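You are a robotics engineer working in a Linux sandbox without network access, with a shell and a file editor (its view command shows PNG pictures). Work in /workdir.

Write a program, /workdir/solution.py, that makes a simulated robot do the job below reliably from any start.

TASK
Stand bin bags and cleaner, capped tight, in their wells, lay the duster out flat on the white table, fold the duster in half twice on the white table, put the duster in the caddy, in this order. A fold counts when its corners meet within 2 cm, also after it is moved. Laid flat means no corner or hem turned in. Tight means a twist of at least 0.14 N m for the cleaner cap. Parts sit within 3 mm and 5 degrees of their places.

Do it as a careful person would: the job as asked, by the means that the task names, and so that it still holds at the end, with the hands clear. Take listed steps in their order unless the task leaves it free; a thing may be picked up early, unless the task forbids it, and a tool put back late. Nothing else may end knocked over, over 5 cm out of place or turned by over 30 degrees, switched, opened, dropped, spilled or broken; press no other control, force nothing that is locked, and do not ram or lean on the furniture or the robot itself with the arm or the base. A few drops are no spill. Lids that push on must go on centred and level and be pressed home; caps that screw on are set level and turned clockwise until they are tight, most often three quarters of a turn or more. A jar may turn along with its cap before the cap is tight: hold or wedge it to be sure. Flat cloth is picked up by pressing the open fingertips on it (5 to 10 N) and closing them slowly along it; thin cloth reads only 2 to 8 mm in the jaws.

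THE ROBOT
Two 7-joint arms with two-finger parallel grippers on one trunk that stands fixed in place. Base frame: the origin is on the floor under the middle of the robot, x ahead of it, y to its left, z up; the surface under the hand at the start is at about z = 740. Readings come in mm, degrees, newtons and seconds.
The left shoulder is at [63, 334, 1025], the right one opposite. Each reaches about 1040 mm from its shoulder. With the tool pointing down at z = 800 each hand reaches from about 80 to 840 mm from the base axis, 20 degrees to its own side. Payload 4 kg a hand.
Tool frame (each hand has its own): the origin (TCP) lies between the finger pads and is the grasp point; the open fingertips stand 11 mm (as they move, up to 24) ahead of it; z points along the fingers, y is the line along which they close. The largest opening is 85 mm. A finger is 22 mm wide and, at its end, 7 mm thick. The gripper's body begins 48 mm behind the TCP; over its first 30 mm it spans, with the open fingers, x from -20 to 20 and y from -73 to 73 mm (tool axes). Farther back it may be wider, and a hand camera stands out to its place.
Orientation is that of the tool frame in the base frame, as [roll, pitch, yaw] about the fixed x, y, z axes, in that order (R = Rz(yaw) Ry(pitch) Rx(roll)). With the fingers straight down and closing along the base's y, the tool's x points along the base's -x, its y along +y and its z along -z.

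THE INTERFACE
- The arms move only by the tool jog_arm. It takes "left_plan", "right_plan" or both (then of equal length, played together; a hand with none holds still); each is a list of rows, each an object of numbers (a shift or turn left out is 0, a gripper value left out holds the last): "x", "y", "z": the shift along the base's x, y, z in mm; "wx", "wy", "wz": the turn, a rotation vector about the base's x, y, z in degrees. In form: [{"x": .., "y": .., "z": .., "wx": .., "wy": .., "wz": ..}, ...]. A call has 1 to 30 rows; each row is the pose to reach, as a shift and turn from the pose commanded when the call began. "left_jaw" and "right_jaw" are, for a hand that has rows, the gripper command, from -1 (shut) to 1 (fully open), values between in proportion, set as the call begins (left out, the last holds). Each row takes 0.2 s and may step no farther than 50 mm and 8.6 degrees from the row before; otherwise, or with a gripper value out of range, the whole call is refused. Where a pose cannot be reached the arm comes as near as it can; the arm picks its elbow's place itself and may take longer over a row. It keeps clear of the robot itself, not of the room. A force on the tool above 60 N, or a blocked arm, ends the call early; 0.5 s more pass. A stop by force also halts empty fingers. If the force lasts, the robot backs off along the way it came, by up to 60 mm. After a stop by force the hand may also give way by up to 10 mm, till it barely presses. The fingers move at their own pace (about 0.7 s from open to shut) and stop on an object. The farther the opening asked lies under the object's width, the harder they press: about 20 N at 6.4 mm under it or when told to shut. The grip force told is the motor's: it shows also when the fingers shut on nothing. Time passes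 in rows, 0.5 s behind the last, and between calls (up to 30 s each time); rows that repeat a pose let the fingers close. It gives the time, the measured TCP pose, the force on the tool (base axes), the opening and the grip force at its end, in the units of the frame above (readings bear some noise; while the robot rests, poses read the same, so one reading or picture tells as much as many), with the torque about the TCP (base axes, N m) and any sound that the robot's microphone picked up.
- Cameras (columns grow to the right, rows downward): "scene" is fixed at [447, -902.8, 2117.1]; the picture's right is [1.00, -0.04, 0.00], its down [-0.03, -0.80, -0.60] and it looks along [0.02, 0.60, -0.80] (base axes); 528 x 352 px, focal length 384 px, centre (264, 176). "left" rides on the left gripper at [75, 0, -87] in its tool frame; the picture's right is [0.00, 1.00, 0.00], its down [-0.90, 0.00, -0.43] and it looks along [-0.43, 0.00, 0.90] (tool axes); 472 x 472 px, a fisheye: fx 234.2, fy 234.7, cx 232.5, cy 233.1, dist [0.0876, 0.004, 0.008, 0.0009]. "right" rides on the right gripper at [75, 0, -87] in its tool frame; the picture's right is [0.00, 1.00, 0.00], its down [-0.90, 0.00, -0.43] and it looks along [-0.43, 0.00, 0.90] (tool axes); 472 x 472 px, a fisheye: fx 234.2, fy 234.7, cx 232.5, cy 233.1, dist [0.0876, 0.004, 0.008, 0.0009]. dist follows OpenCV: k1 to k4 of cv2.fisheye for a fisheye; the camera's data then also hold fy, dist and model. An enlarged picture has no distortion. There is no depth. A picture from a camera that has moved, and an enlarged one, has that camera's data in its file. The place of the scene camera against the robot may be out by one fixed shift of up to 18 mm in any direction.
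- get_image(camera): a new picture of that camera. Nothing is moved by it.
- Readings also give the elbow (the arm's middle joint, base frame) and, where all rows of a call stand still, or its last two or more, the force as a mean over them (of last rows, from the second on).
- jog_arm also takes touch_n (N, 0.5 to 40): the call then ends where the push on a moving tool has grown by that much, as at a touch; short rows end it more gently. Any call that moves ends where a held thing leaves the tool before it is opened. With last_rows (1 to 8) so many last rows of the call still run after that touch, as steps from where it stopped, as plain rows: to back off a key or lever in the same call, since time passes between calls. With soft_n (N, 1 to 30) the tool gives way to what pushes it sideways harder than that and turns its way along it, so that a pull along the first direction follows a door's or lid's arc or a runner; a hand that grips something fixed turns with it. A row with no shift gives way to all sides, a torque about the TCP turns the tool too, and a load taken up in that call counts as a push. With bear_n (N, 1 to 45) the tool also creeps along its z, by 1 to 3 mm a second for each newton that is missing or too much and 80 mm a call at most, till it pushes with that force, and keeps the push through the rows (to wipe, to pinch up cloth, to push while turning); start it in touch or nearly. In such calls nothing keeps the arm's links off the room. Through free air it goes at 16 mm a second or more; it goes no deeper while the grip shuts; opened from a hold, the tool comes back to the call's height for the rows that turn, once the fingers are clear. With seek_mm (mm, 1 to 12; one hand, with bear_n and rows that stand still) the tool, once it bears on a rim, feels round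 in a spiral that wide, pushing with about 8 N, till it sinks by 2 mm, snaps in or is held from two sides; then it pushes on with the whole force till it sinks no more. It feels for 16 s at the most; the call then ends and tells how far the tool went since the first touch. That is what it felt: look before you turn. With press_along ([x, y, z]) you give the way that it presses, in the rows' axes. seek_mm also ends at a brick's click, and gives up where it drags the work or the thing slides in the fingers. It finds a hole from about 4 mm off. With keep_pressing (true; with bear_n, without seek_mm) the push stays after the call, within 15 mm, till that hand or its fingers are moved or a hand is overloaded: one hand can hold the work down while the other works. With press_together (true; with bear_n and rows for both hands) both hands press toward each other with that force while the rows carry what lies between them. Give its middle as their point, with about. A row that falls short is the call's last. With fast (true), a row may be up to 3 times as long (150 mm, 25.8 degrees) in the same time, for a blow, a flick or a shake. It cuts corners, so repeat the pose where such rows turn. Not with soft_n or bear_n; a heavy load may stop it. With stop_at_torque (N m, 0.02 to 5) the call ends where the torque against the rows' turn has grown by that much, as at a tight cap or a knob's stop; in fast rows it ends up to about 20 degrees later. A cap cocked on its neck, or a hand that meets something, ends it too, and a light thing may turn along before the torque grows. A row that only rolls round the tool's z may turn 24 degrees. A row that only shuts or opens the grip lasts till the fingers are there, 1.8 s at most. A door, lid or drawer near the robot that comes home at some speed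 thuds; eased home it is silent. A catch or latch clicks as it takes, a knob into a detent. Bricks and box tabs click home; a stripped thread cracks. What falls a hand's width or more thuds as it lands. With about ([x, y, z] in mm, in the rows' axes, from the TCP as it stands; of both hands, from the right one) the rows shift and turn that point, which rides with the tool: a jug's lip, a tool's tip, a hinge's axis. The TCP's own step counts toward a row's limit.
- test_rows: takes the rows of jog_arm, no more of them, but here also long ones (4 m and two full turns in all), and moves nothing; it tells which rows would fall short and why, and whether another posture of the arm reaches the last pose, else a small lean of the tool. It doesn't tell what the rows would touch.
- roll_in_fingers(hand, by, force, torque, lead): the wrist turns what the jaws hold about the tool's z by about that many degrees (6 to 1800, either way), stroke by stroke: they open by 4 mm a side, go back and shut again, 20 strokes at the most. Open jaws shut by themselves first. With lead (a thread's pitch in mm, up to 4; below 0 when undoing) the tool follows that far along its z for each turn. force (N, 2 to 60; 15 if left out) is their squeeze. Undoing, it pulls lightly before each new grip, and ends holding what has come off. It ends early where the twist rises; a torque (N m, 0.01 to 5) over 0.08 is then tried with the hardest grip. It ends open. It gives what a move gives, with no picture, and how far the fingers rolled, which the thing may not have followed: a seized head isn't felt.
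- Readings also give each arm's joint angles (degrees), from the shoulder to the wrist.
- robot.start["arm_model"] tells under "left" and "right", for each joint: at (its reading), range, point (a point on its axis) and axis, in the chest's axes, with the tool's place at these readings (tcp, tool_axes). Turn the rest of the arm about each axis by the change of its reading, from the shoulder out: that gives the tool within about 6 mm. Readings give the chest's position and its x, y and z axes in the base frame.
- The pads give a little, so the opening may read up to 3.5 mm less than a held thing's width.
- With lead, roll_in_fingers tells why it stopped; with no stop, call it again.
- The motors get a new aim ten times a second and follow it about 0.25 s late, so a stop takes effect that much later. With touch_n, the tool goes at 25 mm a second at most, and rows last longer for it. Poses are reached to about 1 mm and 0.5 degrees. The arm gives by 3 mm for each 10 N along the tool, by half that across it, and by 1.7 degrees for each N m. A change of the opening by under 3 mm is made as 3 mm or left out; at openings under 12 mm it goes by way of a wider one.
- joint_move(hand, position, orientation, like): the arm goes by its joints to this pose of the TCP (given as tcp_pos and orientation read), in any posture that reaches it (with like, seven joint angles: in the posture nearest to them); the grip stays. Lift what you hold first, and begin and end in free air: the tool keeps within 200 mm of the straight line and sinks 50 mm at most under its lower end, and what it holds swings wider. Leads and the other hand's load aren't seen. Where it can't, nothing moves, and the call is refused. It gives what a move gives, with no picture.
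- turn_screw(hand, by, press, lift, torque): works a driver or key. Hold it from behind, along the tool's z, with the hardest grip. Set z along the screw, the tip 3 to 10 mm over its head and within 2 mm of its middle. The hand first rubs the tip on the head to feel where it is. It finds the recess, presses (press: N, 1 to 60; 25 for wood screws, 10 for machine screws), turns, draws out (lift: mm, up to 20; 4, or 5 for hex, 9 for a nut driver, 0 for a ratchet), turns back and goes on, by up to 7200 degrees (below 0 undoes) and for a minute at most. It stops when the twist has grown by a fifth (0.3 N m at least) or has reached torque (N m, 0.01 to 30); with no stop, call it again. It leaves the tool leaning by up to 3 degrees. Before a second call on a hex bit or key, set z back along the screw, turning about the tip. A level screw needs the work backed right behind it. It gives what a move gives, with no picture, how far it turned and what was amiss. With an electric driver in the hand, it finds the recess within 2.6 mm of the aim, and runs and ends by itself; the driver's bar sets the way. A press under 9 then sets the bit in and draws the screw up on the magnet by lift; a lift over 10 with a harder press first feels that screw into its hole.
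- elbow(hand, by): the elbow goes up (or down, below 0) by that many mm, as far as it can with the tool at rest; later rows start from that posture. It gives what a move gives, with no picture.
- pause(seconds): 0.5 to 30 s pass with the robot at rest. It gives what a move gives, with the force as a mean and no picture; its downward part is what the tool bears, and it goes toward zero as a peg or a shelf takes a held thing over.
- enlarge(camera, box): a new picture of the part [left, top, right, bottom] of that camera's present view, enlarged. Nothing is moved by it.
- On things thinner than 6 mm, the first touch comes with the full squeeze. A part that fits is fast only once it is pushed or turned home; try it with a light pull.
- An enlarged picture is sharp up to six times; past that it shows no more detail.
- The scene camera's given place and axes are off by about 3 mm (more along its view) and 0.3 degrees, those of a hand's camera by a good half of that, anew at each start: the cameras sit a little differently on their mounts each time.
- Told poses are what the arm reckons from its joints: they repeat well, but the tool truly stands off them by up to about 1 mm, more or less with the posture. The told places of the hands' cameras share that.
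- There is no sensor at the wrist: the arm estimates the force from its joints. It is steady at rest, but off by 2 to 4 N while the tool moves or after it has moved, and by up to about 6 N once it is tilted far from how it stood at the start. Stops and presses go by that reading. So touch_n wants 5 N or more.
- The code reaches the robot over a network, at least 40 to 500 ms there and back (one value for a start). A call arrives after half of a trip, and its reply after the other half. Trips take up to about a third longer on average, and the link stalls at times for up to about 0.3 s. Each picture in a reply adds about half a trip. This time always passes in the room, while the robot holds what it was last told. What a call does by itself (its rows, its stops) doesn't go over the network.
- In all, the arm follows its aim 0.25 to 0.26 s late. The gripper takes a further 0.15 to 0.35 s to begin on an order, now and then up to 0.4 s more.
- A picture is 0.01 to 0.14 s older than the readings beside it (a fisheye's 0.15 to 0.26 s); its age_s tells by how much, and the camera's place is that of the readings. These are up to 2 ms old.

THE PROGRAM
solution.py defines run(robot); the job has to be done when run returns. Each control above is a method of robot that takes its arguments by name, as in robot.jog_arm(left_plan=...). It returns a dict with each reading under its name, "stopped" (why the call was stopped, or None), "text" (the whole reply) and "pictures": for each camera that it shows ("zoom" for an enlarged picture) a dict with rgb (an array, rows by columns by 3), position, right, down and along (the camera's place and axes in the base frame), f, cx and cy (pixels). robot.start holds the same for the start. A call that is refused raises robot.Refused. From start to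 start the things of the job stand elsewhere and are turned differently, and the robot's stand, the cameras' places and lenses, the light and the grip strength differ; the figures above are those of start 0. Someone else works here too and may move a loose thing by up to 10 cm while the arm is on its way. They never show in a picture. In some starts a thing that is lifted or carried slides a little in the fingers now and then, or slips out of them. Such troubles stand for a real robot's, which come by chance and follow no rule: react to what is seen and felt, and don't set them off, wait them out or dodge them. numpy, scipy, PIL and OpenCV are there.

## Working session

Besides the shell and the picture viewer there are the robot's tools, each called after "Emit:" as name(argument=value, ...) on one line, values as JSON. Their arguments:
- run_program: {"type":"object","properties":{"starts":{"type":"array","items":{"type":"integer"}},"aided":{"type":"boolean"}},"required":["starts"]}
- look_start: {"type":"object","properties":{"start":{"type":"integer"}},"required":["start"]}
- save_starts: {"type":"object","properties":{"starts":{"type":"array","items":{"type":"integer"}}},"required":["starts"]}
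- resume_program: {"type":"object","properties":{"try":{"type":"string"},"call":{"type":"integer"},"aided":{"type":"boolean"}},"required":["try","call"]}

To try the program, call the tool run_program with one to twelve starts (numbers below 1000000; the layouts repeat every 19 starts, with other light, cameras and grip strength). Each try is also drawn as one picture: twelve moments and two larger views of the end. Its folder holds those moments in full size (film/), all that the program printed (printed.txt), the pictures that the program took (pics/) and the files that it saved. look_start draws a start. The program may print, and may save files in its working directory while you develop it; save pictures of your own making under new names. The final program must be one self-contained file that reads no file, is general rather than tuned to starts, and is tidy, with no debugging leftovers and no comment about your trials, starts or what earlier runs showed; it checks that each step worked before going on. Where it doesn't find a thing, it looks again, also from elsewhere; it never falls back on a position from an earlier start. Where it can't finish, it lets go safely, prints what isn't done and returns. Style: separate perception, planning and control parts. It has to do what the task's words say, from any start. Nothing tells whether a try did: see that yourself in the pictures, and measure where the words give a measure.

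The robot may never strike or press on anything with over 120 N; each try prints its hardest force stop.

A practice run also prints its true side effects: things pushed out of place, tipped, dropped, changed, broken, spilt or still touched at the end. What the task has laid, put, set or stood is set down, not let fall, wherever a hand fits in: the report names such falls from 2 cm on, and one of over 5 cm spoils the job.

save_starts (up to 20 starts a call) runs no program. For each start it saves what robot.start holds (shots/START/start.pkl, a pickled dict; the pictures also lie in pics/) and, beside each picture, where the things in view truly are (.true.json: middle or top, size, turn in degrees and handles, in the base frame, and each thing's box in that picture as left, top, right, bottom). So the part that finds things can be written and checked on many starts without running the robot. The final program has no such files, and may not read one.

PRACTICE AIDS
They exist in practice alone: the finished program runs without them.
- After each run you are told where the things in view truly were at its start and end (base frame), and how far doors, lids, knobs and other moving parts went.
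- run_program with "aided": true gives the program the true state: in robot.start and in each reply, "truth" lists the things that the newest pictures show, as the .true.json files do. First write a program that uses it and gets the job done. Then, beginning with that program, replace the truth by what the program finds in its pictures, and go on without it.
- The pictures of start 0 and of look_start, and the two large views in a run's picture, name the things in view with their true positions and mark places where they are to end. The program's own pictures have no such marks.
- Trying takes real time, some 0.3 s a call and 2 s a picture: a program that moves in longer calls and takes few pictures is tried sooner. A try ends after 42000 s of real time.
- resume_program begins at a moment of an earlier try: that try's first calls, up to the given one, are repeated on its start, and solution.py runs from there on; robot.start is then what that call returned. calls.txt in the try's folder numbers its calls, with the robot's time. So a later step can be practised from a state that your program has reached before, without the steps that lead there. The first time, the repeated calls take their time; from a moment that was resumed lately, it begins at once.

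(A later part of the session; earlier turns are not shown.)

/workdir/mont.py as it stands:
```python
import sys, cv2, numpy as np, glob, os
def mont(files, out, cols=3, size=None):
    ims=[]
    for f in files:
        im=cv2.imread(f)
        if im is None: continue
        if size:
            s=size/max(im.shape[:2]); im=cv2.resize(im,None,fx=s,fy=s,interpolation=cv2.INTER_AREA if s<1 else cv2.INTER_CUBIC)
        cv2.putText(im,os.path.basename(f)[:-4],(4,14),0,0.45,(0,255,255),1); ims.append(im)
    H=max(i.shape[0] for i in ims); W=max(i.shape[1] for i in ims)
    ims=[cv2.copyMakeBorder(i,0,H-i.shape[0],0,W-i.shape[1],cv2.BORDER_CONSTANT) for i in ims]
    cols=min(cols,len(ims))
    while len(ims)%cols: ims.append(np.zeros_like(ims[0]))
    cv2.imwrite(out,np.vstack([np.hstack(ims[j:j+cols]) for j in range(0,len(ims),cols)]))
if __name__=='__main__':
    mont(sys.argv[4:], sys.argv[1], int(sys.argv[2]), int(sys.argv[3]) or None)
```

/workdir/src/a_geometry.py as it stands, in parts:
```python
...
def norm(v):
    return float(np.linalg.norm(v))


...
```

```bash
cd /workdir; for d in runs/005_*; do echo == $d; grep -v '^    c' $d/log.txt | cut -c1-170; grep '!!' $d/log.txt | sed 's/.*!!//; s/#.*//' | cut -c1-200; done
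```

```text
== runs/005_start10
[9 t=16 r=30] look area 28969 [[290,342,756],[389,195,745],[408,231,793],[471,434,743]] open=0.33 top=800
[9 t=16 r=30] matched [0, 1, 2, 3]
[9 t=16 r=30] spread Corner(tip=array([471., 434., 743.]), hems=(np.float64(168.0), np.float64(264.0)), score=0.9665769934654236) Corner(tip=array([290., 342., 756.]), he
[9 t=16 r=30] left phi 9 turns 54 54
[9 t=16 r=30] right phi -72 turns 45 90
[14 t=30 r=84] pinched [0.0, 0.0]
[15 t=32 r=90] hang [0.0, 0.0]
[27 t=52 r=123] look area 33294 [[282,342,752],[390,195,745],[415,266,786],[480,436,752]] open=0.38 top=799
[27 t=52 r=123] matched [0, 1, 2]
[27 t=52 r=123] drag Corner(tip=array([390., 195., 745.]), hems=(np.float64(60.0), np.float64(150.0)), score=0.9947365522384644)
[31 t=66 r=159] pinched [3.5]
[41 t=86 r=247] look area 45430 [[477,150,743],[489,315,750],[409,178,743],[538,-76,743]] open=0.53 top=786
[41 t=86 r=247] matched [1, 2, 3]
[41 t=86 r=247] spread Corner(tip=array([409., 178., 743.]), hems=(np.float64(276.0), np.float64(366.0)), score=0.9893670082092285) Corner(tip=array([538., -76., 743.]), 
[41 t=86 r=247] left phi 24 turns 39 -6
[41 t=86 r=247] right phi -15 turns -12 -12
[46 t=101 r=294] pinched [0.0, 3.1]
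[47 t=102 r=304] hang [0.0, 3.1]
[58 t=119 r=396] look area 40094 [[580,-212,745],[545,10,750],[533,-217,748],[319,-159,766]] open=0.45 top=786
[58 t=119 r=396] matched [0, 1, 2, 3]
 stopped in row 3 (right hand): the held thing left the tool; the commanded pose is now the measured one 
 stopped in row 3 (left hand): the held thing left the tool; the commanded pose is now the measured one 
== runs/005_start13
[9 t=16 r=27] look area 28996 [[432,217,758],[543,176,748],[565,231,774],[572,414,743]] open=0.32 top=801
[9 t=16 r=27] matched [2]
[9 t=16 r=27] drag Corner(tip=array([565., 231., 774.]), hems=(np.float64(336.0), np.float64(426.0)), score=0.8922702670097351)
[14 t=30 r=91] pinched [7.6]
[24 t=48 r=205] look area 35292 [[555,108,745],[446,264,771],[552,309,770],[720,120,746]] open=0.41 top=794
[24 t=48 r=205] matched [0, 1, 2, 3]
[24 t=48 r=205] drag Corner(tip=array([555., 108., 745.]), hems=(np.float64(60.0), np.float64(150.0)), score=0.9852879047393799)
[27 t=61 r=242] pinched [1.1]
[37 t=74 r=296] look area 40689 [[517,64,747],[441,258,767],[547,302,757],[735,122,746]] open=0.47 top=789
[37 t=74 r=296] matched [0, 1, 2, 3]
[37 t=74 r=296] spread Corner(tip=array([441., 258., 767.]), hems=(np.float64(312.0), np.float64(396.0)), score=0.9723444581031799) Corner(tip=array([517.,  64., 747.]), 
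[37 t=74 r=296] left phi 63 turns 6 -39
[37 t=74 r=296] right phi -42 turns -69 -24
[44 t=92 r=360] pinched [3.2, 2.4]
[45 t=97 r=404] hang [3.2, 2.4]
[56 t=113 r=479] look area 86896 [[323,-149,747],[323,136,747],[609,158,750],[618,-136,746]] open=1.0 top=752
[56 t=113 r=479] matched [0, 1, 2, 3]
 stopped in row 7 (left hand): the held thing left the tool; the commanded pose is now the measured one 
== runs/005_start15
[9 t=19 r=30] look area 28172 [[525,452,751],[625,305,745],[634,338,803],[678,548,743]] open=0.32 top=803
[9 t=19 r=30] matched [0, 1, 3]
[9 t=19 r=30] drag Corner(tip=array([678., 548., 743.]), hems=(np.float64(180.0), np.float64(270.0)), score=0.9568923115730286)
[12 t=26 r=61] pinched [0.0]
[22 t=36 r=99] look area 32764 [[524,470,755],[628,302,745],[633,383,802],[696,557,752]] open=0.37 top=802
[22 t=36 r=99] matched [0, 1, 2, 3]
[22 t=36 r=99] drag Corner(tip=array([628., 302., 745.]), hems=(np.float64(66.0), np.float64(156.0)), score=0.99634850025177)
[26 t=48 r=127] pinched [2.5]
[39 t=66 r=203] look area 46768 [[594,278,743],[557,412,751],[448,264,743],[612,24,743]] open=0.55 top=781
[39 t=66 r=203] matched [1, 2, 3]
[39 t=66 r=203] spread Corner(tip=array([448., 264., 743.]), hems=(np.float64(294.0), np.float64(384.0)), score=0.9984472393989563) Corner(tip=array([612.,  24., 743.]), 
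[39 t=66 r=203] left phi 35 turns 21 -24
[39 t=66 r=203] right phi -28 turns -96 -51
[44 t=79 r=244] pinched [2.5, 3.6]
[45 t=84 r=278] hang [2.5, 3.6]
[56 t=99 r=361] look area 83651 [[697,-98,746],[714,196,752],[425,216,752],[428,-72,743]] open=0.96 top=782
[56 t=99 r=361] matched [0, 1, 2, 3]
 stopped in row 3 (left hand): the held thing left the tool; the commanded pose is now the measured one 
== runs/005_start16
[9 t=18 r=33] look area 27549 [[555,311,751],[660,167,745],[661,194,791],[730,406,743]] open=0.32 top=803
[9 t=18 r=33] matched [0, 1, 3]
[9 t=18 r=33] drag Corner(tip=array([730., 406., 743.]), hems=(np.float64(168.0), np.float64(258.0)), score=0.9952682256698608)
[13 t=29 r=64] pinched [2.4]
[23 t=44 r=125] look area 52201 [[703,121,753],[558,37,743],[509,212,743],[565,371,747]] open=0.6 top=781
[23 t=44 r=125] matched [3]
[23 t=44 r=125] drag Corner(tip=array([565., 371., 747.]), hems=(np.float64(222.0), np.float64(312.0)), score=0.9914631843566895)
[26 t=52 r=142] pinched [3.2]
[38 t=69 r=201] look area 66936 [[659,198,743],[525,-41,746],[549,181,743],[560,372,749]] open=0.77 top=772
[38 t=69 r=201] matched [1, 3]
[38 t=69 r=201] drag Corner(tip=array([525., -41., 746.]), hems=(np.float64(36.0), np.float64(132.0)), score=0.9849398136138916)
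[42 t=80 r=228] pinched [3.6]
[55 t=102 r=328] look area 65226 [[507,233,743],[563,381,748],[572,162,744],[540,-28,749]] open=0.75 top=770
[55 t=102 r=328] matched [1, 3]
== runs/005_start17
[9 t=18 r=34] look area 27670 [[360,269,757],[476,253,748],[480,304,792],[456,489,743]] open=0.31 top=801
[9 t=18 r=34] matched [2, 3]
[9 t=18 r=34] drag Corner(tip=array([456., 489., 743.]), hems=(np.float64(198.0), np.float64(288.0)), score=0.6478407979011536)
[12 t=28 r=58] pinched [0.0]
[22 t=39 r=102] look area 36545 [[362,272,764],[476,253,748],[627,369,747],[462,495,752]] open=0.42 top=802
[22 t=39 r=102] matched [2]
[22 t=39 r=102] drag Corner(tip=array([627., 369., 747.]), hems=(np.float64(138.0), np.float64(228.0)), score=0.9920089244842529)
[26 t=52 r=124] pinched [2.7]
[34 t=69 r=191] look area 37938 [[459,65,754],[539,218,754],[530,428,750],[573,264,743]] open=0.44 top=786
[34 t=69 r=191] matched [0]
[34 t=69 r=191] drag Corner(tip=array([459.,  65., 754.]), hems=(np.float64(6.0), np.float64(96.0)), score=0.9933130145072937)
[39 t=82 r=224] pinched [0.0]
[48 t=98 r=268] look area 37992 [[458,65,753],[539,218,753],[539,432,750],[572,265,743]] open=0.45 top=785
[48 t=98 r=268] matched [0]
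 stopped in row 3 (left hand): the held thing left the tool; the commanded pose is now the measured one 
 stopped in row 3 (left hand): the held thing left the tool; the commanded pose is now the measured one 
== runs/005_start2
[9 t=17 r=27] look area 29173 [[356,382,752],[387,206,746],[418,232,792],[533,409,743]] open=0.34 top=800
[9 t=17 r=27] matched [0, 1, 2, 3]
[9 t=17 r=27] drag Corner(tip=array([387., 206., 746.]), hems=(np.float64(42.0), np.float64(132.0)), score=0.9948753118515015)
[12 t=25 r=55] pinched [0.0]
[23 t=46 r=96] look area 32928 [[304,344,751],[388,193,746],[427,224,774],[533,408,743]] open=0.38 top=793
[23 t=46 r=96] matched [0, 1, 2, 3]
[23 t=46 r=96] spread Corner(tip=array([533., 408., 743.]), hems=(np.float64(156.0), np.float64(240.0)), score=0.7734718322753906) Corner(tip=array([304., 344., 751.]), h
[23 t=46 r=96] left phi 2 turns 72 72
[23 t=46 r=96] right phi -58 turns 42 87
[28 t=59 r=139] pinched [4.1, 2.8]
[29 t=63 r=155] hang [0.0, 2.4]
[40 t=79 r=207] look area 30722 [[334,-57,745],[513,-52,748],[464,48,751],[547,-95,748]] open=0.35 top=788
[40 t=79 r=207] matched [0, 2]
[40 t=79 r=207] drag Corner(tip=array([334., -57., 745.]), hems=(np.float64(324.0), np.float64(420.0)), score=0.9858320951461792)
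[43 t=87 r=236] pinched [3.2]
[55 t=106 r=323] look area 63081 [[538,441,749],[514,228,743],[588,29,743],[515,257,743]] open=0.72 top=759
[55 t=106 r=323] matched [0, 2]
 stopped in row 16 (left hand): the held thing left the tool; the commanded pose is now the measured one 
== runs/005_start5
[9 t=16 r=26] look area 27291 [[483,233,760],[598,205,748],[610,256,786],[594,445,743]] open=0.31 top=801
[9 t=16 r=26] matched [2, 3]
[9 t=16 r=26] drag Corner(tip=array([594., 445., 743.]), hems=(np.float64(186.0), np.float64(276.0)), score=0.6771103739738464)
[12 t=23 r=50] pinched [0.0]
[22 t=34 r=100] look area 36515 [[452,252,749],[585,172,746],[611,287,779],[623,453,752]] open=0.43 top=794
[22 t=34 r=100] matched [0, 1, 2]
[22 t=34 r=100] drag Corner(tip=array([585., 172., 746.]), hems=(np.float64(42.0), np.float64(132.0)), score=0.9901963472366333)
[26 t=45 r=129] pinched [2.8]
[39 t=68 r=224] look area 58037 [[684,158,748],[562,333,743],[402,89,743],[608,-48,746]] open=0.68 top=778
[39 t=68 r=224] matched [0, 1, 2]
[39 t=68 r=224] spread Corner(tip=array([562., 333., 743.]), hems=(np.float64(222.0), np.float64(318.0)), score=0.9844439029693604) Corner(tip=array([402.,  89., 743.]), 
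[39 t=68 r=224] left phi 33 turns 90 45
[39 t=68 r=224] right phi -42 turns -15 30
[44 t=80 r=261] pinched [3.2, 2.0]
[45 t=86 r=293] hang [3.2, 1.6]
[56 t=98 r=344] look area 52448 [[704,178,750],[533,189,743],[502,-93,744],[699,-114,743]] open=0.61 top=770
[56 t=98 r=344] matched [0, 1, 2, 3]
 stopped in row 3 (left hand): the held thing left the tool; the commanded pose is now the measured one 
 stopped in row 13 (right hand): the held thing left the tool; the commanded pose is now the measured one 
== runs/005_start7
[9 t=16 r=26] look area 29160 [[409,329,746],[502,195,746],[526,220,791],[599,426,743]] open=0.33 top=797
[9 t=16 r=26] matched [0, 1, 2, 3]
[9 t=16 r=26] drag Corner(tip=array([599., 426., 743.]), hems=(np.float64(168.0), np.float64(264.0)), score=0.9831664562225342)
[12 t=25 r=55] pinched [1.7]
[22 t=36 r=102] look area 42116 [[392,361,750],[476,196,750],[574,259,755],[621,460,743]] open=0.49 top=791
[22 t=36 r=102] matched [0, 1, 2, 3]
[22 t=36 r=102] drag Corner(tip=array([621., 460., 743.]), hems=(np.float64(204.0), np.float64(300.0)), score=0.9840297698974609)
[26 t=47 r=135] pinched [3.6]
[38 t=63 r=213] look area 74825 [[328,136,745],[547,-64,752],[695,103,749],[540,334,743]] open=0.86 top=773
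[38 t=63 r=213] matched [0, 1, 3]
[38 t=63 r=213] spread Corner(tip=array([328., 136., 745.]), hems=(np.float64(312.0), np.float64(402.0)), score=0.9905411005020142) Corner(tip=array([547., -64., 752.]), 
[38 t=63 r=213] left phi 39 turns 3 -42
[38 t=63 r=213] right phi -39 turns -99 -54
[44 t=80 r=261] pinched [2.3, 3.3]
[45 t=86 r=299] hang [2.3, 2.6]
[56 t=102 r=369] look area 87763 [[329,122,753],[326,-168,755],[620,-168,744],[613,128,743]] open=1.0 top=758
[56 t=102 r=369] matched [0, 1, 2, 3]
 stopped in row 8 (left hand): the held thing left the tool; the commanded pose is now the measured one 
 stopped in row 1 (left hand): the held thing left the tool; the commanded pose is now the measured one 
```

```bash
cd /workdir; for s in 15:10,13 2:10,13 17:35,40 7:10,13 13:25,28; do n=${s%%:*}; r=${s##*:}; echo == $n; for c in $(seq ${r%%,*} ${r##*,}); do grep "^    c$c " runs/005_start$n/log.txt | sed 's/jog_arm//; s/ j=\[[^]]*\]//; s/tz=[^ ]*//; s/!!.*#/#/; s/open=0.*//' | cut -c1-200; done; done; python3 mont.py tmp/m.png 4 480 $(for s in 7 13 15 5 2 16 17 10; do ls runs/005_start$s/v*look.png | tail -1; done)
```

```text
== 15
    c10 t=22.9  left_jaw=0.06 |l n=10 p=[670.0,539.8,773.7] f=[0.6,-2.4,-0.9]  o=45.4 g=0.0 # [[525,452,752],[625,305,745],[634,344,805],[679,548,744]] 
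    c11 t=24.2  bear_n=7 |l n=4 p=[670.9,540.0,767.5] f=[-0.9,-3.8,6.5]  o=46.1 g=1.8 # [[525,452,752],[625,305,745],[633,348,806],[679,548,745]] 
    c12 t=26.4  left_jaw=-1.0 bear_n=7 |l n=3 p=[671.9,540.2,769.8] f=[1.5,-2.5,6.5]  o=0.0 g=23.6 # [[523,451,751],[625,305,745],[639,370,807],[674,543,744]] 
    c13 t=27.7   |l n=21 p=[670.6,539.3,875.0] f=[2.0,-0.3,0.1]  o=0.0 g=23.4 # [[523,451,751],[625,305,745],[639,369,807],[685,551,752]] 
== 2
    c10 t=21.5  left_jaw=0.06 |l n=9 p=[388.4,216.4,774.3] f=[-0.1,-2.2,1.6]  o=45.2 g=0.7 # [[324,367,752],[390,207,745],[413,230,771],[533,409,743]] 
    c11 t=22.9  bear_n=7 |l n=4 p=[388.7,216.4,771.5] f=[-1.2,-1.3,5.4]  o=45.6 g=0.4 # [[323,366,751],[390,208,746],[413,230,770],[533,409,743]] 
    c12 t=25.1  left_jaw=-1.0 bear_n=7 |l n=3 p=[388.4,216.6,769.8] f=[-0.5,-0.2,6.3]  o=0.0 g=18.6 # [[304,343,750],[389,193,745],[416,216,768],[533,408,743]] 
    c13 t=31.7   |l n=30 p=[540.1,73.4,1201.9] f=[0.8,-1.6,-0.6]  o=0.0 g=18.6 # [[304,344,751],[388,193,746],[427,224,774],[533,408,743]] 
== 17
    c35 t=74.5  left_jaw=0.06 |l n=10 p=[466.3,73.3,782.0] f=[1.7,-0.2,0.2]  o=45.3 g=0.0 # [[459,65,754],[539,218,754],[530,428,750],[573,264,743]] 
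    c36 t=76.2  bear_n=7 |l n=4 p=[466.2,73.8,774.6] f=[1.3,-0.2,2.4]  o=45.3 g=0.1 # [[459,65,754],[539,218,754],[530,428,750],[573,264,743]] 
    c37 t=77.8  bear_n=7 |l n=4 p=[466.3,73.5,769.3] f=[0.4,-0.1,0.7]  o=45.3 g=0.0 # [[459,66,754],[539,218,754],[530,428,751],[573,264,743]] 
    c38 t=79.5  bear_n=7 |l n=4 p=[466.7,72.9,765.6] f=[-0.3,2.5,7.0]  o=45.6 g=1.1 # [[460,65,743],[539,218,754],[530,428,751],[573,264,743]] 
    c39 t=82.1  left_jaw=-1.0 bear_n=7 |l n=3 p=[467.9,72.4,767.5] f=[1.3,-0.2,7.7]  o=0.0 g=32.7 # [[468,72,742],[539,218,754],[531,427,751],[572,261,743]] 
    c40 t=83.5   |l n=29 p=[465.6,73.6,863.5] f=[1.4,0.3,0.1]  o=0.0 g=32.0 # [[457,64,752],[539,218,754],[531,427,751],[572,262,743]] 
== 7
    c10 t=21.4  left_jaw=0.06 |l n=11 p=[590.2,419.9,773.5] f=[-1.3,0.3,0.2]  o=45.2 g=0.1 # [[409,329,746],[502,195,746],[530,224,791],[600,425,745]] 
    c11 t=22.9  bear_n=7 |l n=4 p=[590.7,419.8,768.3] f=[-0.7,1.4,5.2]  o=45.5 g=0.4 # [[409,329,746],[502,195,746],[530,225,791],[601,424,745]] 
    c12 t=24.9  left_jaw=-1.0 bear_n=7 |l n=3 p=[590.9,419.1,769.9] f=[-2.4,-0.7,7.1]  o=1.7 g=24.6 # [[406,328,749],[502,195,746],[539,237,787],[596,418,744]] 
    c13 t=27.3   |l n=21 p=[565.7,286.5,1041.5] f=[-1.0,-0.4,0.6]  o=0.0 g=20.4 # [[399,332,750],[501,192,743],[576,244,754],[624,452,743]] 
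== 13
    c25 t=57.3  left_jaw=0.06 |l n=25 p=[551.5,117.2,774.2] f=[0.0,0.0,-0.6]  o=44.8 g=0.1 # [[554,108,743],[446,264,771],[552,309,770],[720,120,746]] 
    c26 t=58.9  bear_n=7 |l n=4 p=[552.3,116.8,766.9] f=[-0.8,0.4,6.0]  o=45.1 g=0.9 # [[554,108,744],[446,264,771],[552,309,770],[721,120,746]] 
    c27 t=60.8  left_jaw=-1.0 bear_n=7 |l n=3 p=[553.0,117.4,767.3] f=[0.4,1.1,6.6]  o=1.1 g=41.9 # [[553,117,744],[444,265,770],[552,305,772],[730,121,746]] 
    c28 t=63.0   |l n=30 p=[553.3,120.8,944.5] f=[0.2,-1.0,-0.8]  o=0.0 g=33.9 # [[513,69,749],[443,269,770],[548,298,773],[731,121,746]] 
```

View /workdir/tmp/m.png

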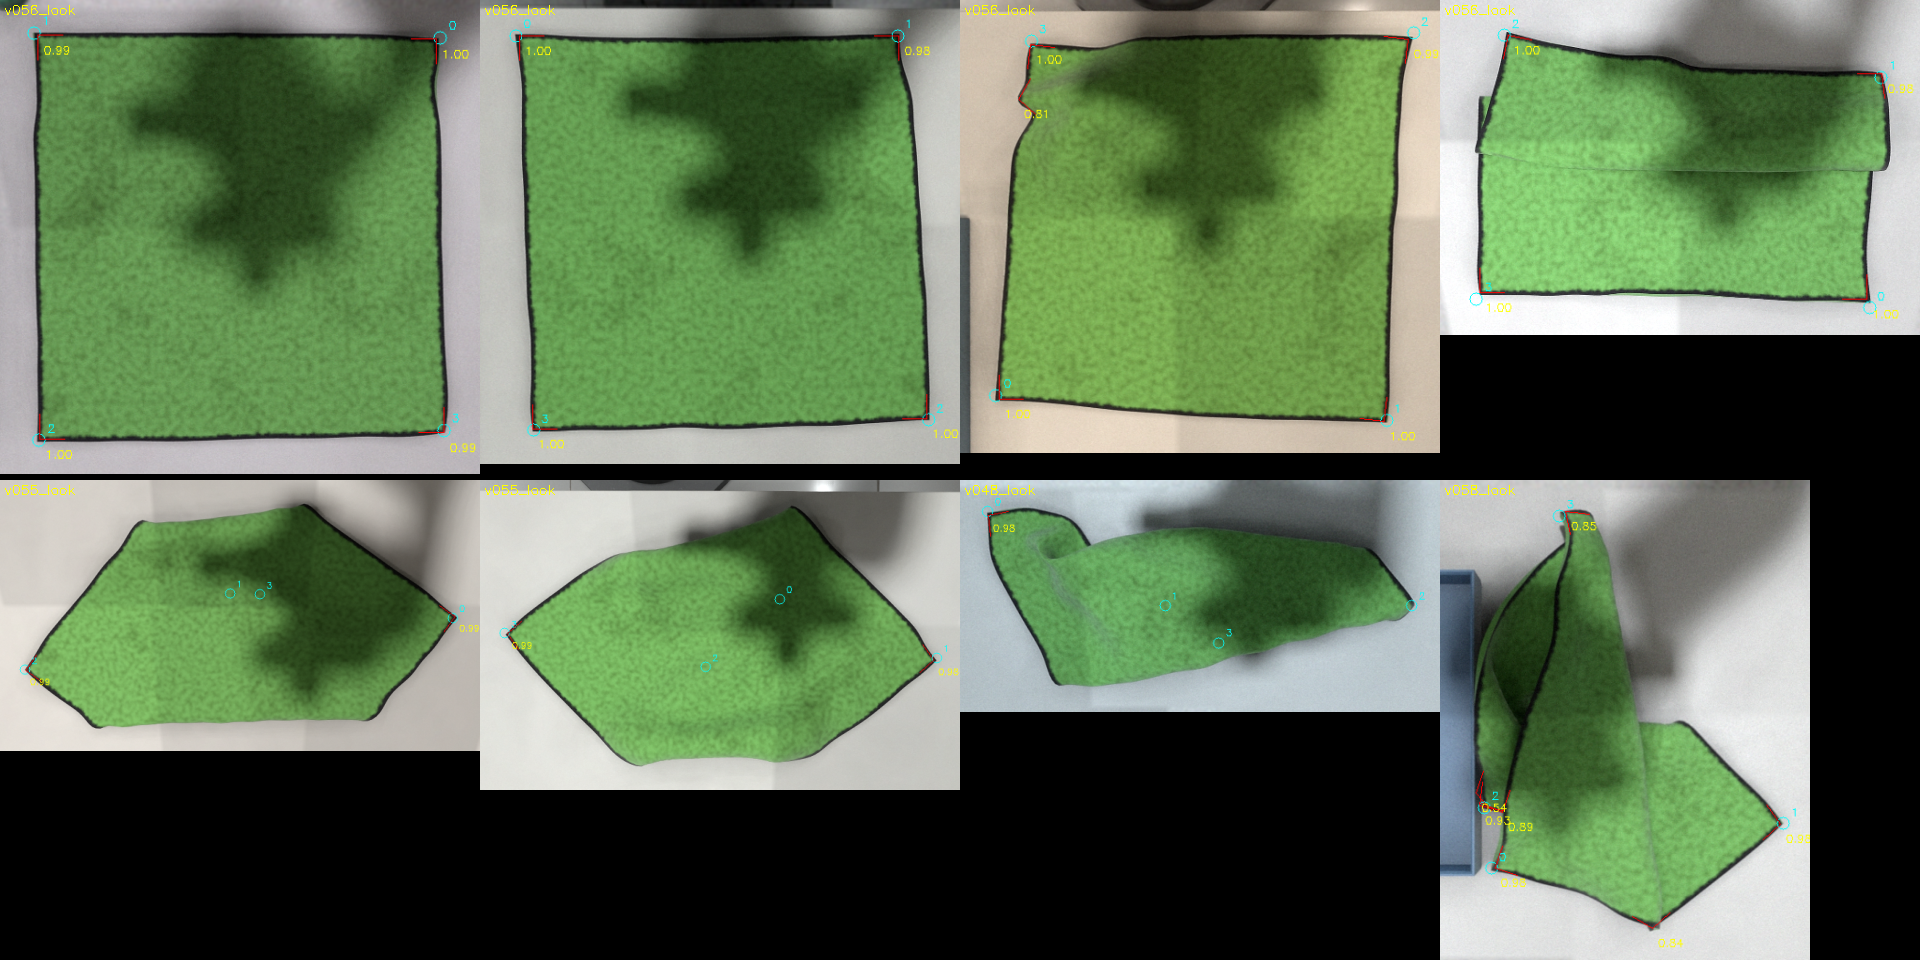

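```bash
cd /workdir; cat > dev/pinches.py <<'EOF'
import re,sys,glob,ast,numpy as np
def parse(f):
    out=[]
    for l in open(f):
        if not l.startswith('    c'): continue
        d=dict(line=l,n=int(l.split()[0][1:]))
        for m in re.finditer(r'\|([lr]) n=\d+ p=(\[.*?\]) f=(\[.*?\]) tz=\S+ o=(\S+) g=(\S+)',l):
            d[m[1]]=(np.array(ast.literal_eval(m[2])),np.array(ast.literal_eval(m[3])),float(m[4]),float(m[5]))
        m=re.search(r'# (\[\[.*\]\])',l); d['c']=np.array(ast.literal_eval(m[1])) if m else None
        out.append(d)
    return out
if __name__=='__main__':
  for f in sorted(glob.glob(sys.argv[1])):
    L=parse(f)
    for i,d in enumerate(L):
        if 'jaw=-1.0' in d['line']:
            for h in 'lr':
                if h not in d or d['c'] is None: continue
                j=i-1
                while 'bear_n' in L[j]['line']: j-=1
                k=np.argmin(np.linalg.norm(L[j]['c'][:,:2]-d[h][0][:2],axis=1)); p=d[h][0]
                ds=lambda e:'%2d/%2d'%(np.linalg.norm(e['c'][k][:2]-p[:2]),e['c'][k][2]-740)
                nx=L[i+1]
                print(f.split('/')[1][4:],d['n'],h,ds(L[j]),ds(L[i-1]),ds(d),'tcp %.1f %.1f'%(L[i-1][h][0][2]-740,p[2]-740),'F %.0f'%L[i-1][h][1][2],'o',d[h][2],'g',round(d[h][3]),'->',nx[h][2] if h in nx else '', 'dz %.0f'%(nx['c'][k][2]-nx[h][0][2]) if h in nx else '')
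EOF
python3 dev/pinches.py 'runs/005_*/log.txt'
```

```text
start10 14 l 10/ 4  9/ 4  3/ 4 tcp 27.8 29.9 F 6 o 0.0 g 30 -> 0.0 dz -99
start10 14 r 11/16 10/ 3  3/ 2 tcp 25.6 27.6 F 4 o 0.0 g 25 -> 0.0 dz -96
start10 31 l 13/ 6 13/ 9  1/12 tcp 25.3 27.7 F 6 o 3.5 g 37 -> 2.1 dz -15
start10 46 l 13/ 3 13/ 3  0/ 1 tcp 24.6 27.5 F 6 o 0.0 g 30 -> 0.0 dz -108
start10 46 r 14/ 3 14/ 3  3/ 3 tcp 25.3 27.4 F 6 o 3.1 g 37 -> 3.1 dz -24
start13 14 l  6/35  4/26  2/25 tcp 36.9 35.9 F 5 o 7.6 g 32 -> 4.1 dz -13
start13 27 l  9/ 3  9/ 4  0/ 4 tcp 26.9 27.3 F 6 o 1.1 g 42 -> 0.0 dz -196
start13 44 l 12/27 10/24  9/24 tcp 24.6 27.0 F 6 o 3.2 g 42 -> 3.2 dz -3
start13 44 r 12/ 7 12/ 8  0/ 7 tcp 24.4 27.5 F 7 o 2.4 g 42 -> 2.4 dz -17
start15 12 l 10/ 4 10/ 5  3/ 4 tcp 27.5 29.8 F 6 o 0.0 g 24 -> 0.0 dz -123
start15 26 l 11/ 6 11/ 9  2/12 tcp 24.9 27.2 F 6 o 2.5 g 29 -> 2.5 dz -16
start15 44 l 14/ 3 13/ 3  1/ 6 tcp 24.8 27.1 F 6 o 2.5 g 29 -> 2.5 dz -17
start15 44 r 17/ 3 17/ 3  1/ 3 tcp 24.8 27.3 F 6 o 3.6 g 28 -> 3.6 dz -22
start16 13 l  4/ 3  4/ 5  2/10 tcp 24.2 26.3 F 7 o 2.4 g 32 -> 2.4 dz -15
start16 26 l 11/ 7 11/ 8  0/11 tcp 25.5 27.3 F 4 o 3.2 g 32 -> 2.7 dz -15
start16 42 l 11/ 6 10/ 7  1/12 tcp 24.8 26.8 F 6 o 3.6 g 32 -> 2.0 dz -12
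start17 12 l 12/ 3 12/ 4  5/ 4 tcp 29.4 30.3 F 5 o 0.0 g 30 -> 0.0 dz -124
start17 26 l 11/ 7 11/ 3  1/ 3 tcp 25.0 27.5 F 6 o 2.7 g 40 -> 2.7 dz -26
start17 39 l 11/14 10/ 3  0/ 2 tcp 25.6 27.5 F 7 o 0.0 g 33 -> 0.0 dz -112
start2 12 l  9/ 5  8/ 6 23/ 5 tcp 31.5 29.8 F 5 o 0.0 g 19 -> 0.0 dz -456
start2 28 l 10/ 4 10/ 5  4/ 4 tcp 28.2 30.4 F 7 o 4.1 g 15 -> 0.0 dz -289
start2 28 r 11/11 10/ 3  1/ 6 tcp 24.6 27.3 F 7 o 2.8 g 23 -> 2.4 dz -22
start2 43 l 11/13 10/16  0/21 tcp 27.4 29.1 F 6 o 3.2 g 23 -> 2.8 dz -7
start5 12 l 11/ 4 12/ 4  8/ 4 tcp 28.9 29.8 F 5 o 0.0 g 36 -> 0.0 dz -124
start5 26 l 12/ 6 13/ 8  2/ 8 tcp 25.0 27.6 F 6 o 2.8 g 44 -> 2.8 dz -18
start5 44 l 14/ 3 14/ 3  1/ 3 tcp 25.7 27.1 F 7 o 3.2 g 44 -> 3.2 dz -21
start5 44 r 14/ 3 13/ 3  0/ 4 tcp 24.3 26.8 F 5 o 2.0 g 44 -> 1.6 dz -20
start7 12 l 10/ 5 11/ 5  5/ 4 tcp 28.3 29.9 F 5 o 1.7 g 25 -> 0.0 dz -298
start7 26 l 11/ 3 11/ 3  1/ 3 tcp 25.2 27.6 F 6 o 3.6 g 25 -> 3.3 dz -24
start7 44 l 15/ 7 14/ 3  1/ 9 tcp 24.5 28.3 F 6 o 2.3 g 25 -> 2.3 dz -16
start7 44 r 14/12 14/ 9  0/19 tcp 25.8 28.2 F 6 o 3.3 g 25 -> 2.6 dz -8
```

```bash
cd /workdir; ls; ls src dev runs; cat src/a_geometry.py src/e_planning.py src/g_control.py
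```

```text
dev
mont.py
pics
runs
shots
solution.py
src
start0
tmp
dev:
__pycache__
devrig.py
exp1.py
lib.py
pinches.py
viz.py

runs:
002_start0
003_start7
004_start1
004_start4
004_start6
004_start7
005_start10
005_start13
005_start15
005_start16
005_start17
005_start2
005_start5
005_start7

src:
a_geometry.py
c_cloth_vision.py
e_planning.py
g_control.py
"""Pack the cleaning caddy: bin bags, capped cleaner, and the duster laid out and folded twice.

Parts: geometry, perception (pictures to places), planning (places to poses),
control (poses to robot calls) and the job itself.  Lengths are mm, angles degrees.
"""
import math
from dataclasses import dataclass, field, replace

import cv2
import numpy as np
from scipy import ndimage, optimize
from scipy.spatial.transform import Rotation

# ======================================================================
# Geometry
# ======================================================================

HANDS = ("left", "right")
TABLE_Z = 740.0
TABLE_SIZE = np.array([560.0, 1180.0])
FINGERS_DOWN = np.diag([-1.0, 1.0, -1.0])


def vec(*values):
    return np.array(values, float)


def at_height(point, z):
    return vec(point[0], point[1], z)


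def norm(v):
    return float(np.linalg.norm(v))


def unit(v):
    return np.asarray(v, float) / max(norm(v), 1e-9)


def heading(v):
    return math.degrees(math.atan2(v[1], v[0]))


def direction(angle):
    return vec(math.cos(math.radians(angle)), math.sin(math.radians(angle)))


def wrap(angle, period=360.0):
    return (angle + period / 2) % period - period / 2


def cross2(a, b):
    return a[0] * b[1] - a[1] * b[0]


def turn_matrix(rotvec):
    return Rotation.from_rotvec(rotvec, degrees=True).as_matrix()


def turn_between(start, end):
    return Rotation.from_matrix(end @ start.T).as_rotvec(degrees=True)


@dataclass
class Pose:
    """A tool pose: fingers down, turned by `yaw`, their tips then swung out by `lean` (x, y)."""
    point: np.ndarray
    yaw: float
    lean: np.ndarray = field(default_factory=lambda: np.zeros(2))

    @property
    def axes(self):
        swing = turn_matrix([self.lean[1], -self.lean[0], 0.0])
        return swing @ turn_matrix([0.0, 0.0, self.yaw]) @ FINGERS_DOWN

    def shifted(self, x=0.0, y=0.0, z=0.0):
        return replace(self, point=self.point + vec(x, y, z))

    def at(self, z):
        return replace(self, point=at_height(self.point, z))

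    def toward(self, other, share):
        return Pose(self.point + (other.point - self.point) * share,
                    self.yaw + (other.yaw - self.yaw) * share,
                    self.lean + (other.lean - self.lean) * share)

    @staticmethod
    def from_axes(point, axes, yaw_near):
        along = axes[:, 2]
        lean = unit(along[:2]) * math.degrees(math.acos(np.clip(-along[2], -1, 1)))
        level = turn_matrix([-lean[1], lean[0], 0.0]) @ axes
        return Pose(point, yaw_near + wrap(heading(level[:, 1]) - 90 - yaw_near), lean)


class Camera:
    """Projection of one picture, pinhole or fisheye."""

    def __init__(self, data):
        self.rgb = data.get("rgb")
        self.position = np.asarray(data["position"], float)
        self.axes = np.array([data["right"], data["down"], data["along"]], float)
        self.focal = vec(data["f"], data.get("fy", data["f"]))
        self.centre = vec(data["cx"], data["cy"])
        self.dist = np.asarray(data["dist"], float) if data.get("model") == "fisheye" else None

    def _fisheye_radius(self, angle):
        return angle * (1 + sum(k * angle ** (2 * i + 2) for i, k in enumerate(self.dist)))

    def project(self, points):
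        local = (np.asarray(points, float) - self.position) @ self.axes.T
        if self.dist is None:
            scale = 1 / np.maximum(local[..., 2], 1e-6)
        else:
            radius = np.hypot(local[..., 0], local[..., 1]) + 1e-9
            scale = self._fisheye_radius(np.arctan2(radius, local[..., 2])) / radius
        return self.centre + self.focal * local[..., :2] * scale[..., None] + PIXEL_SHIFT

    def rays(self, pixels):
        flat = (np.asarray(pixels, float) - PIXEL_SHIFT - self.centre) / self.focal
        depth = np.ones(flat.shape[:-1])
        if self.dist is not None:
            radius = np.linalg.norm(flat, axis=-1) + 1e-9
            angles = np.linspace(0, 1.5, 600)
            angle = np.interp(radius, self._fisheye_radius(angles), angles)
            flat, depth = flat * (np.sin(angle) / radius)[..., None], np.cos(angle)
        rays = np.concatenate([flat, depth[..., None]], -1) @ self.axes
        return rays / np.linalg.norm(rays, axis=-1, keepdims=True)

    def slide(self, point, z):
        """The place at height z that lies on the same line of sight as `point`."""
        ray = np.asarray(point, float) - self.position
        return self.position + ray * ((z - self.position[2]) / ray[..., 2:3])


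PIXEL_SHIFT = -0.5


# ======================================================================
# Planning
# ======================================================================

SHOULDERS = {"left": vec(60, 330, 1025), "right": vec(60, -330, 1025)}
UPPER_ARM, FOREARM, WRIST_TO_TCP = 421.0, 314.0, 310.0
CAMERA_ON_TOOL = vec(75, 0, -87)
TIPS_AHEAD = 24.0


def other(hand):
    return HANDS[hand == "left"]


def outward(hand, point):
    return unit(np.asarray(point)[:2] - SHOULDERS[hand][:2])


def easy_yaw(hand, point):
    """The yaw at which the last wrist joint is in the middle of its range."""
    return 180 + heading(outward(hand, point))


def yaw_closing_along(hand, point, line, then_turn=0.0):
    """The yaw that shuts the fingers along `line` and leaves the wrist room for a later turn."""
    middle = easy_yaw(hand, point) - then_turn / 2
    return middle + wrap(heading(line) - 90 - middle, 180)


def comfortable(hand, pose):
    """Whether the arm, elbow up, reaches the pose with its elbow and wrist clear of their ends."""
    along = pose.axes[:, 2]
    reach = pose.point - WRIST_TO_TCP * along - SHOULDERS[hand]
    span = norm(reach)
    if not 262 < span < 724:
        return False
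    pitch = (math.atan2(reach[2], norm(reach[:2]))
             - math.acos((FOREARM ** 2 + span ** 2 - UPPER_ARM ** 2) / (2 * FOREARM * span)))
    forearm = np.append(unit(reach[:2]) * math.cos(pitch), math.sin(pitch))
    return forearm @ along > math.cos(math.radians(108))


def within_reach(hand, pose):
    """The pose, leaning as little as it must for the arm to reach it."""
    out = outward(hand, pose.point)
    near = norm(pose.point[:2] - SHOULDERS[hand][:2]) < 300 and pose.point[2] < 900
    for extra in range(80):
        leaning = replace(pose, lean=pose.lean + out * (-extra if near else extra))
        if comfortable(hand, leaning):
            return leaning
    return pose


def reaches_upright(hand, point):
    return norm(within_reach(hand, Pose(np.asarray(point, float), 180.0)).lean) < 5


def viewing_pose(hand, target, distance, yaw=180.0):
    """A pose whose camera sees `target` from `distance` above, well clear of the fingers."""
    pose = Pose(np.asarray(target, float), yaw)
    for _ in range(4):
        point = target - pose.axes @ (CAMERA_ON_TOOL + vec(0, 0, distance))
        pose = within_reach(hand, Pose(point, yaw, pose.lean * 0.5))
    return pose


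def plan_rows(starts, goals, steps):
    """Poses, one list a hand and all equally long, that run through the goals in even steps."""
    rows = {hand: [pose] for hand, pose in starts.items()}
    for index, step in enumerate(steps):
        legs = {hand: (rows[hand][-1], within_reach(hand, way[min(index, len(way) - 1)]))
                for hand, way in goals.items()}
        count = max(math.ceil(max(norm(b.point - a.point) / step, norm(turn_between(a.axes, b.axes)) / 8,
                                  abs(b.yaw - a.yaw) / 8, 0.1)) for a, b in legs.values())
        while True:
            fresh = {hand: [within_reach(hand, a.toward(b, (i + 1) / count)) for i in range(count)]
                     for hand, (a, b) in legs.items()}
            if count > 200 or all(norm(turn_between(a.axes, b.axes)) < 8.4 for hand, poses in fresh.items()
                                  for a, b in zip(poses, poses[1:])):
                break
            count += 1 + count // 4
        for hand, poses in fresh.items():
            rows[hand] += poses
    return rows


# ======================================================================
# Control
# ======================================================================

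FULLY_OPEN = 85.0
MOST_ROWS = 30


class Trouble(Exception):
    """A step did not work; the message says what was seen or felt."""


class Rig:
    """The robot's two hands and their cameras, moved and aimed in the base frame."""

    def __init__(self, robot):
        self.robot = robot
        self.reading = dict(robot.start)
        self.lenses = {}

    def call(self, name, **arguments):
        reply = getattr(self.robot, name)(**arguments)
        self.reading.update(reply)
        return reply

    # Readings

    def point(self, hand):
        return vec(*self.reading[hand + "_tcp_pos"])

    def axes(self, hand):
        return Rotation.from_euler("xyz", self.reading[hand + "_orientation"], degrees=True).as_matrix()

    def pose(self, hand):
        last_joint = self.reading[hand + "_joint angles"][6] * (-1 if hand == "left" else 1)
        return Pose.from_axes(self.point(hand), self.axes(hand), easy_yaw(hand, self.point(hand)) + last_joint)

    def opening(self, hand):
        return self.reading[hand + "_opening"]

    def force(self, hand):
        return vec(*self.reading[hand + "_wrist_force"])

    # Moves

    @staticmethod
    def _jaws(hands, opening):
        if opening is None:
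            return {}
        return {hand + "_jaw": float(np.clip(2 * opening / FULLY_OPEN - 1, -1, 1)) for hand in hands}

    @staticmethod
    def _row(base, pose):
        values = (*(pose.point - base.point), *turn_between(base.axes, pose.axes))
        return {key: round(float(value), 3) for key, value in zip(("x", "y", "z", "wx", "wy", "wz"), values)}

    def move(self, goals, step=45.0, opening=None, hold=0, **options):
        """Take each hand through its goals, `step` mm a row; tell whether nothing cut the move short."""
        goals = {hand: way if isinstance(way, list) else [way] for hand, way in goals.items()}
        legs = max(len(way) for way in goals.values())
        rows = plan_rows({hand: self.pose(hand) for hand in goals}, goals, np.broadcast_to(step, legs))
        rows = {hand: self._eased(poses) + poses[-1:] * hold for hand, poses in rows.items()}
        total = max(len(poses) for poses in rows.values())
        rows = {hand: poses[:1] * (total - len(poses)) + poses for hand, poses in rows.items()}
        for first in range(0, total - 1, MOST_ROWS):
            plans = {hand + "_plan": [self._row(poses[first], pose)
                                      for pose in poses[first + 1:first + 1 + MOST_ROWS]]
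                     for hand, poses in rows.items()}
            reply = self.call("jog_arm", **plans, **self._jaws(goals, opening), **options)
            if reply["stopped"] or "out of reach" in reply["text"]:
                return False
        return True

    @staticmethod
    def _eased(poses):
        """The poses with more of them in front where the first one has far to lean."""
        extra = int(norm(turn_between(poses[0].axes, poses[1].axes)) / 8.4)
        return [poses[0].toward(poses[1], i / (extra + 1)) for i in range(extra + 1)] + poses[1:]

    def stay(self, hands, rows, opening=None, **options):
        plans = {hand + "_plan": [{"z": 0.0}] * rows for hand in hands}
        return self.call("jog_arm", **plans, **self._jaws(hands, opening), **options)

    def unwind(self, hand, pose):
        """Go by the joints to the pose, with the elbow up and the wrist untwisted."""
        side = -1 if hand == "left" else 1
        like = [side * heading(outward(hand, pose.point)), 20, 0, 85, 0, 75,
                side * (pose.yaw - easy_yaw(hand, pose.point))]
        orientation = Rotation.from_matrix(pose.axes).as_euler("xyz", degrees=True)
        self.call("joint_move", hand=hand, position=pose.point.tolist(), orientation=orientation.tolist(),
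                  like=[float(angle) for angle in like])

    # Pictures

    def picture(self, hand):
        data = self.call("get_image", camera=hand)["pictures"][hand]
        to_tool = self.axes(hand).T
        self.lenses[hand] = (data, to_tool @ (data["position"] - self.point(hand)),
                             {key: to_tool @ data[key] for key in ("right", "down", "along")})
        return Camera(data)

    def close_up(self, hand, centre, half):
        """An enlarged picture of the level square round `centre`; None if that is out of view."""
        if hand not in self.lenses:
            self.picture(hand)
        data, mount, axes = self.lenses[hand]
        tool = self.axes(hand)
        lens = Camera({**data, "position": self.point(hand) + tool @ mount,
                       **{key: tool @ axis for key, axis in axes.items()}})
        square = vec((1, 1, 0), (1, -1, 0), (-1, 1, 0), (-1, -1, 0), (1, 0, 0), (-1, 0, 0), (0, 1, 0), (0, -1, 0))
        pixels = lens.project(centre + square * np.append(np.broadcast_to(half, 2), 0))
        size = vec(*lens.rgb.shape[1::-1])
        low, high = np.clip(pixels.min(0), 20, size - 20), np.clip(pixels.max(0), 20, size - 20)
        if (high - low).min() < 12:
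            return None
        box = [int(low[0]), int(low[1]), math.ceil(high[0]), math.ceil(high[1])]
        return Camera(self.call("enlarge", camera=hand, box=box)["pictures"]["zoom"])
```

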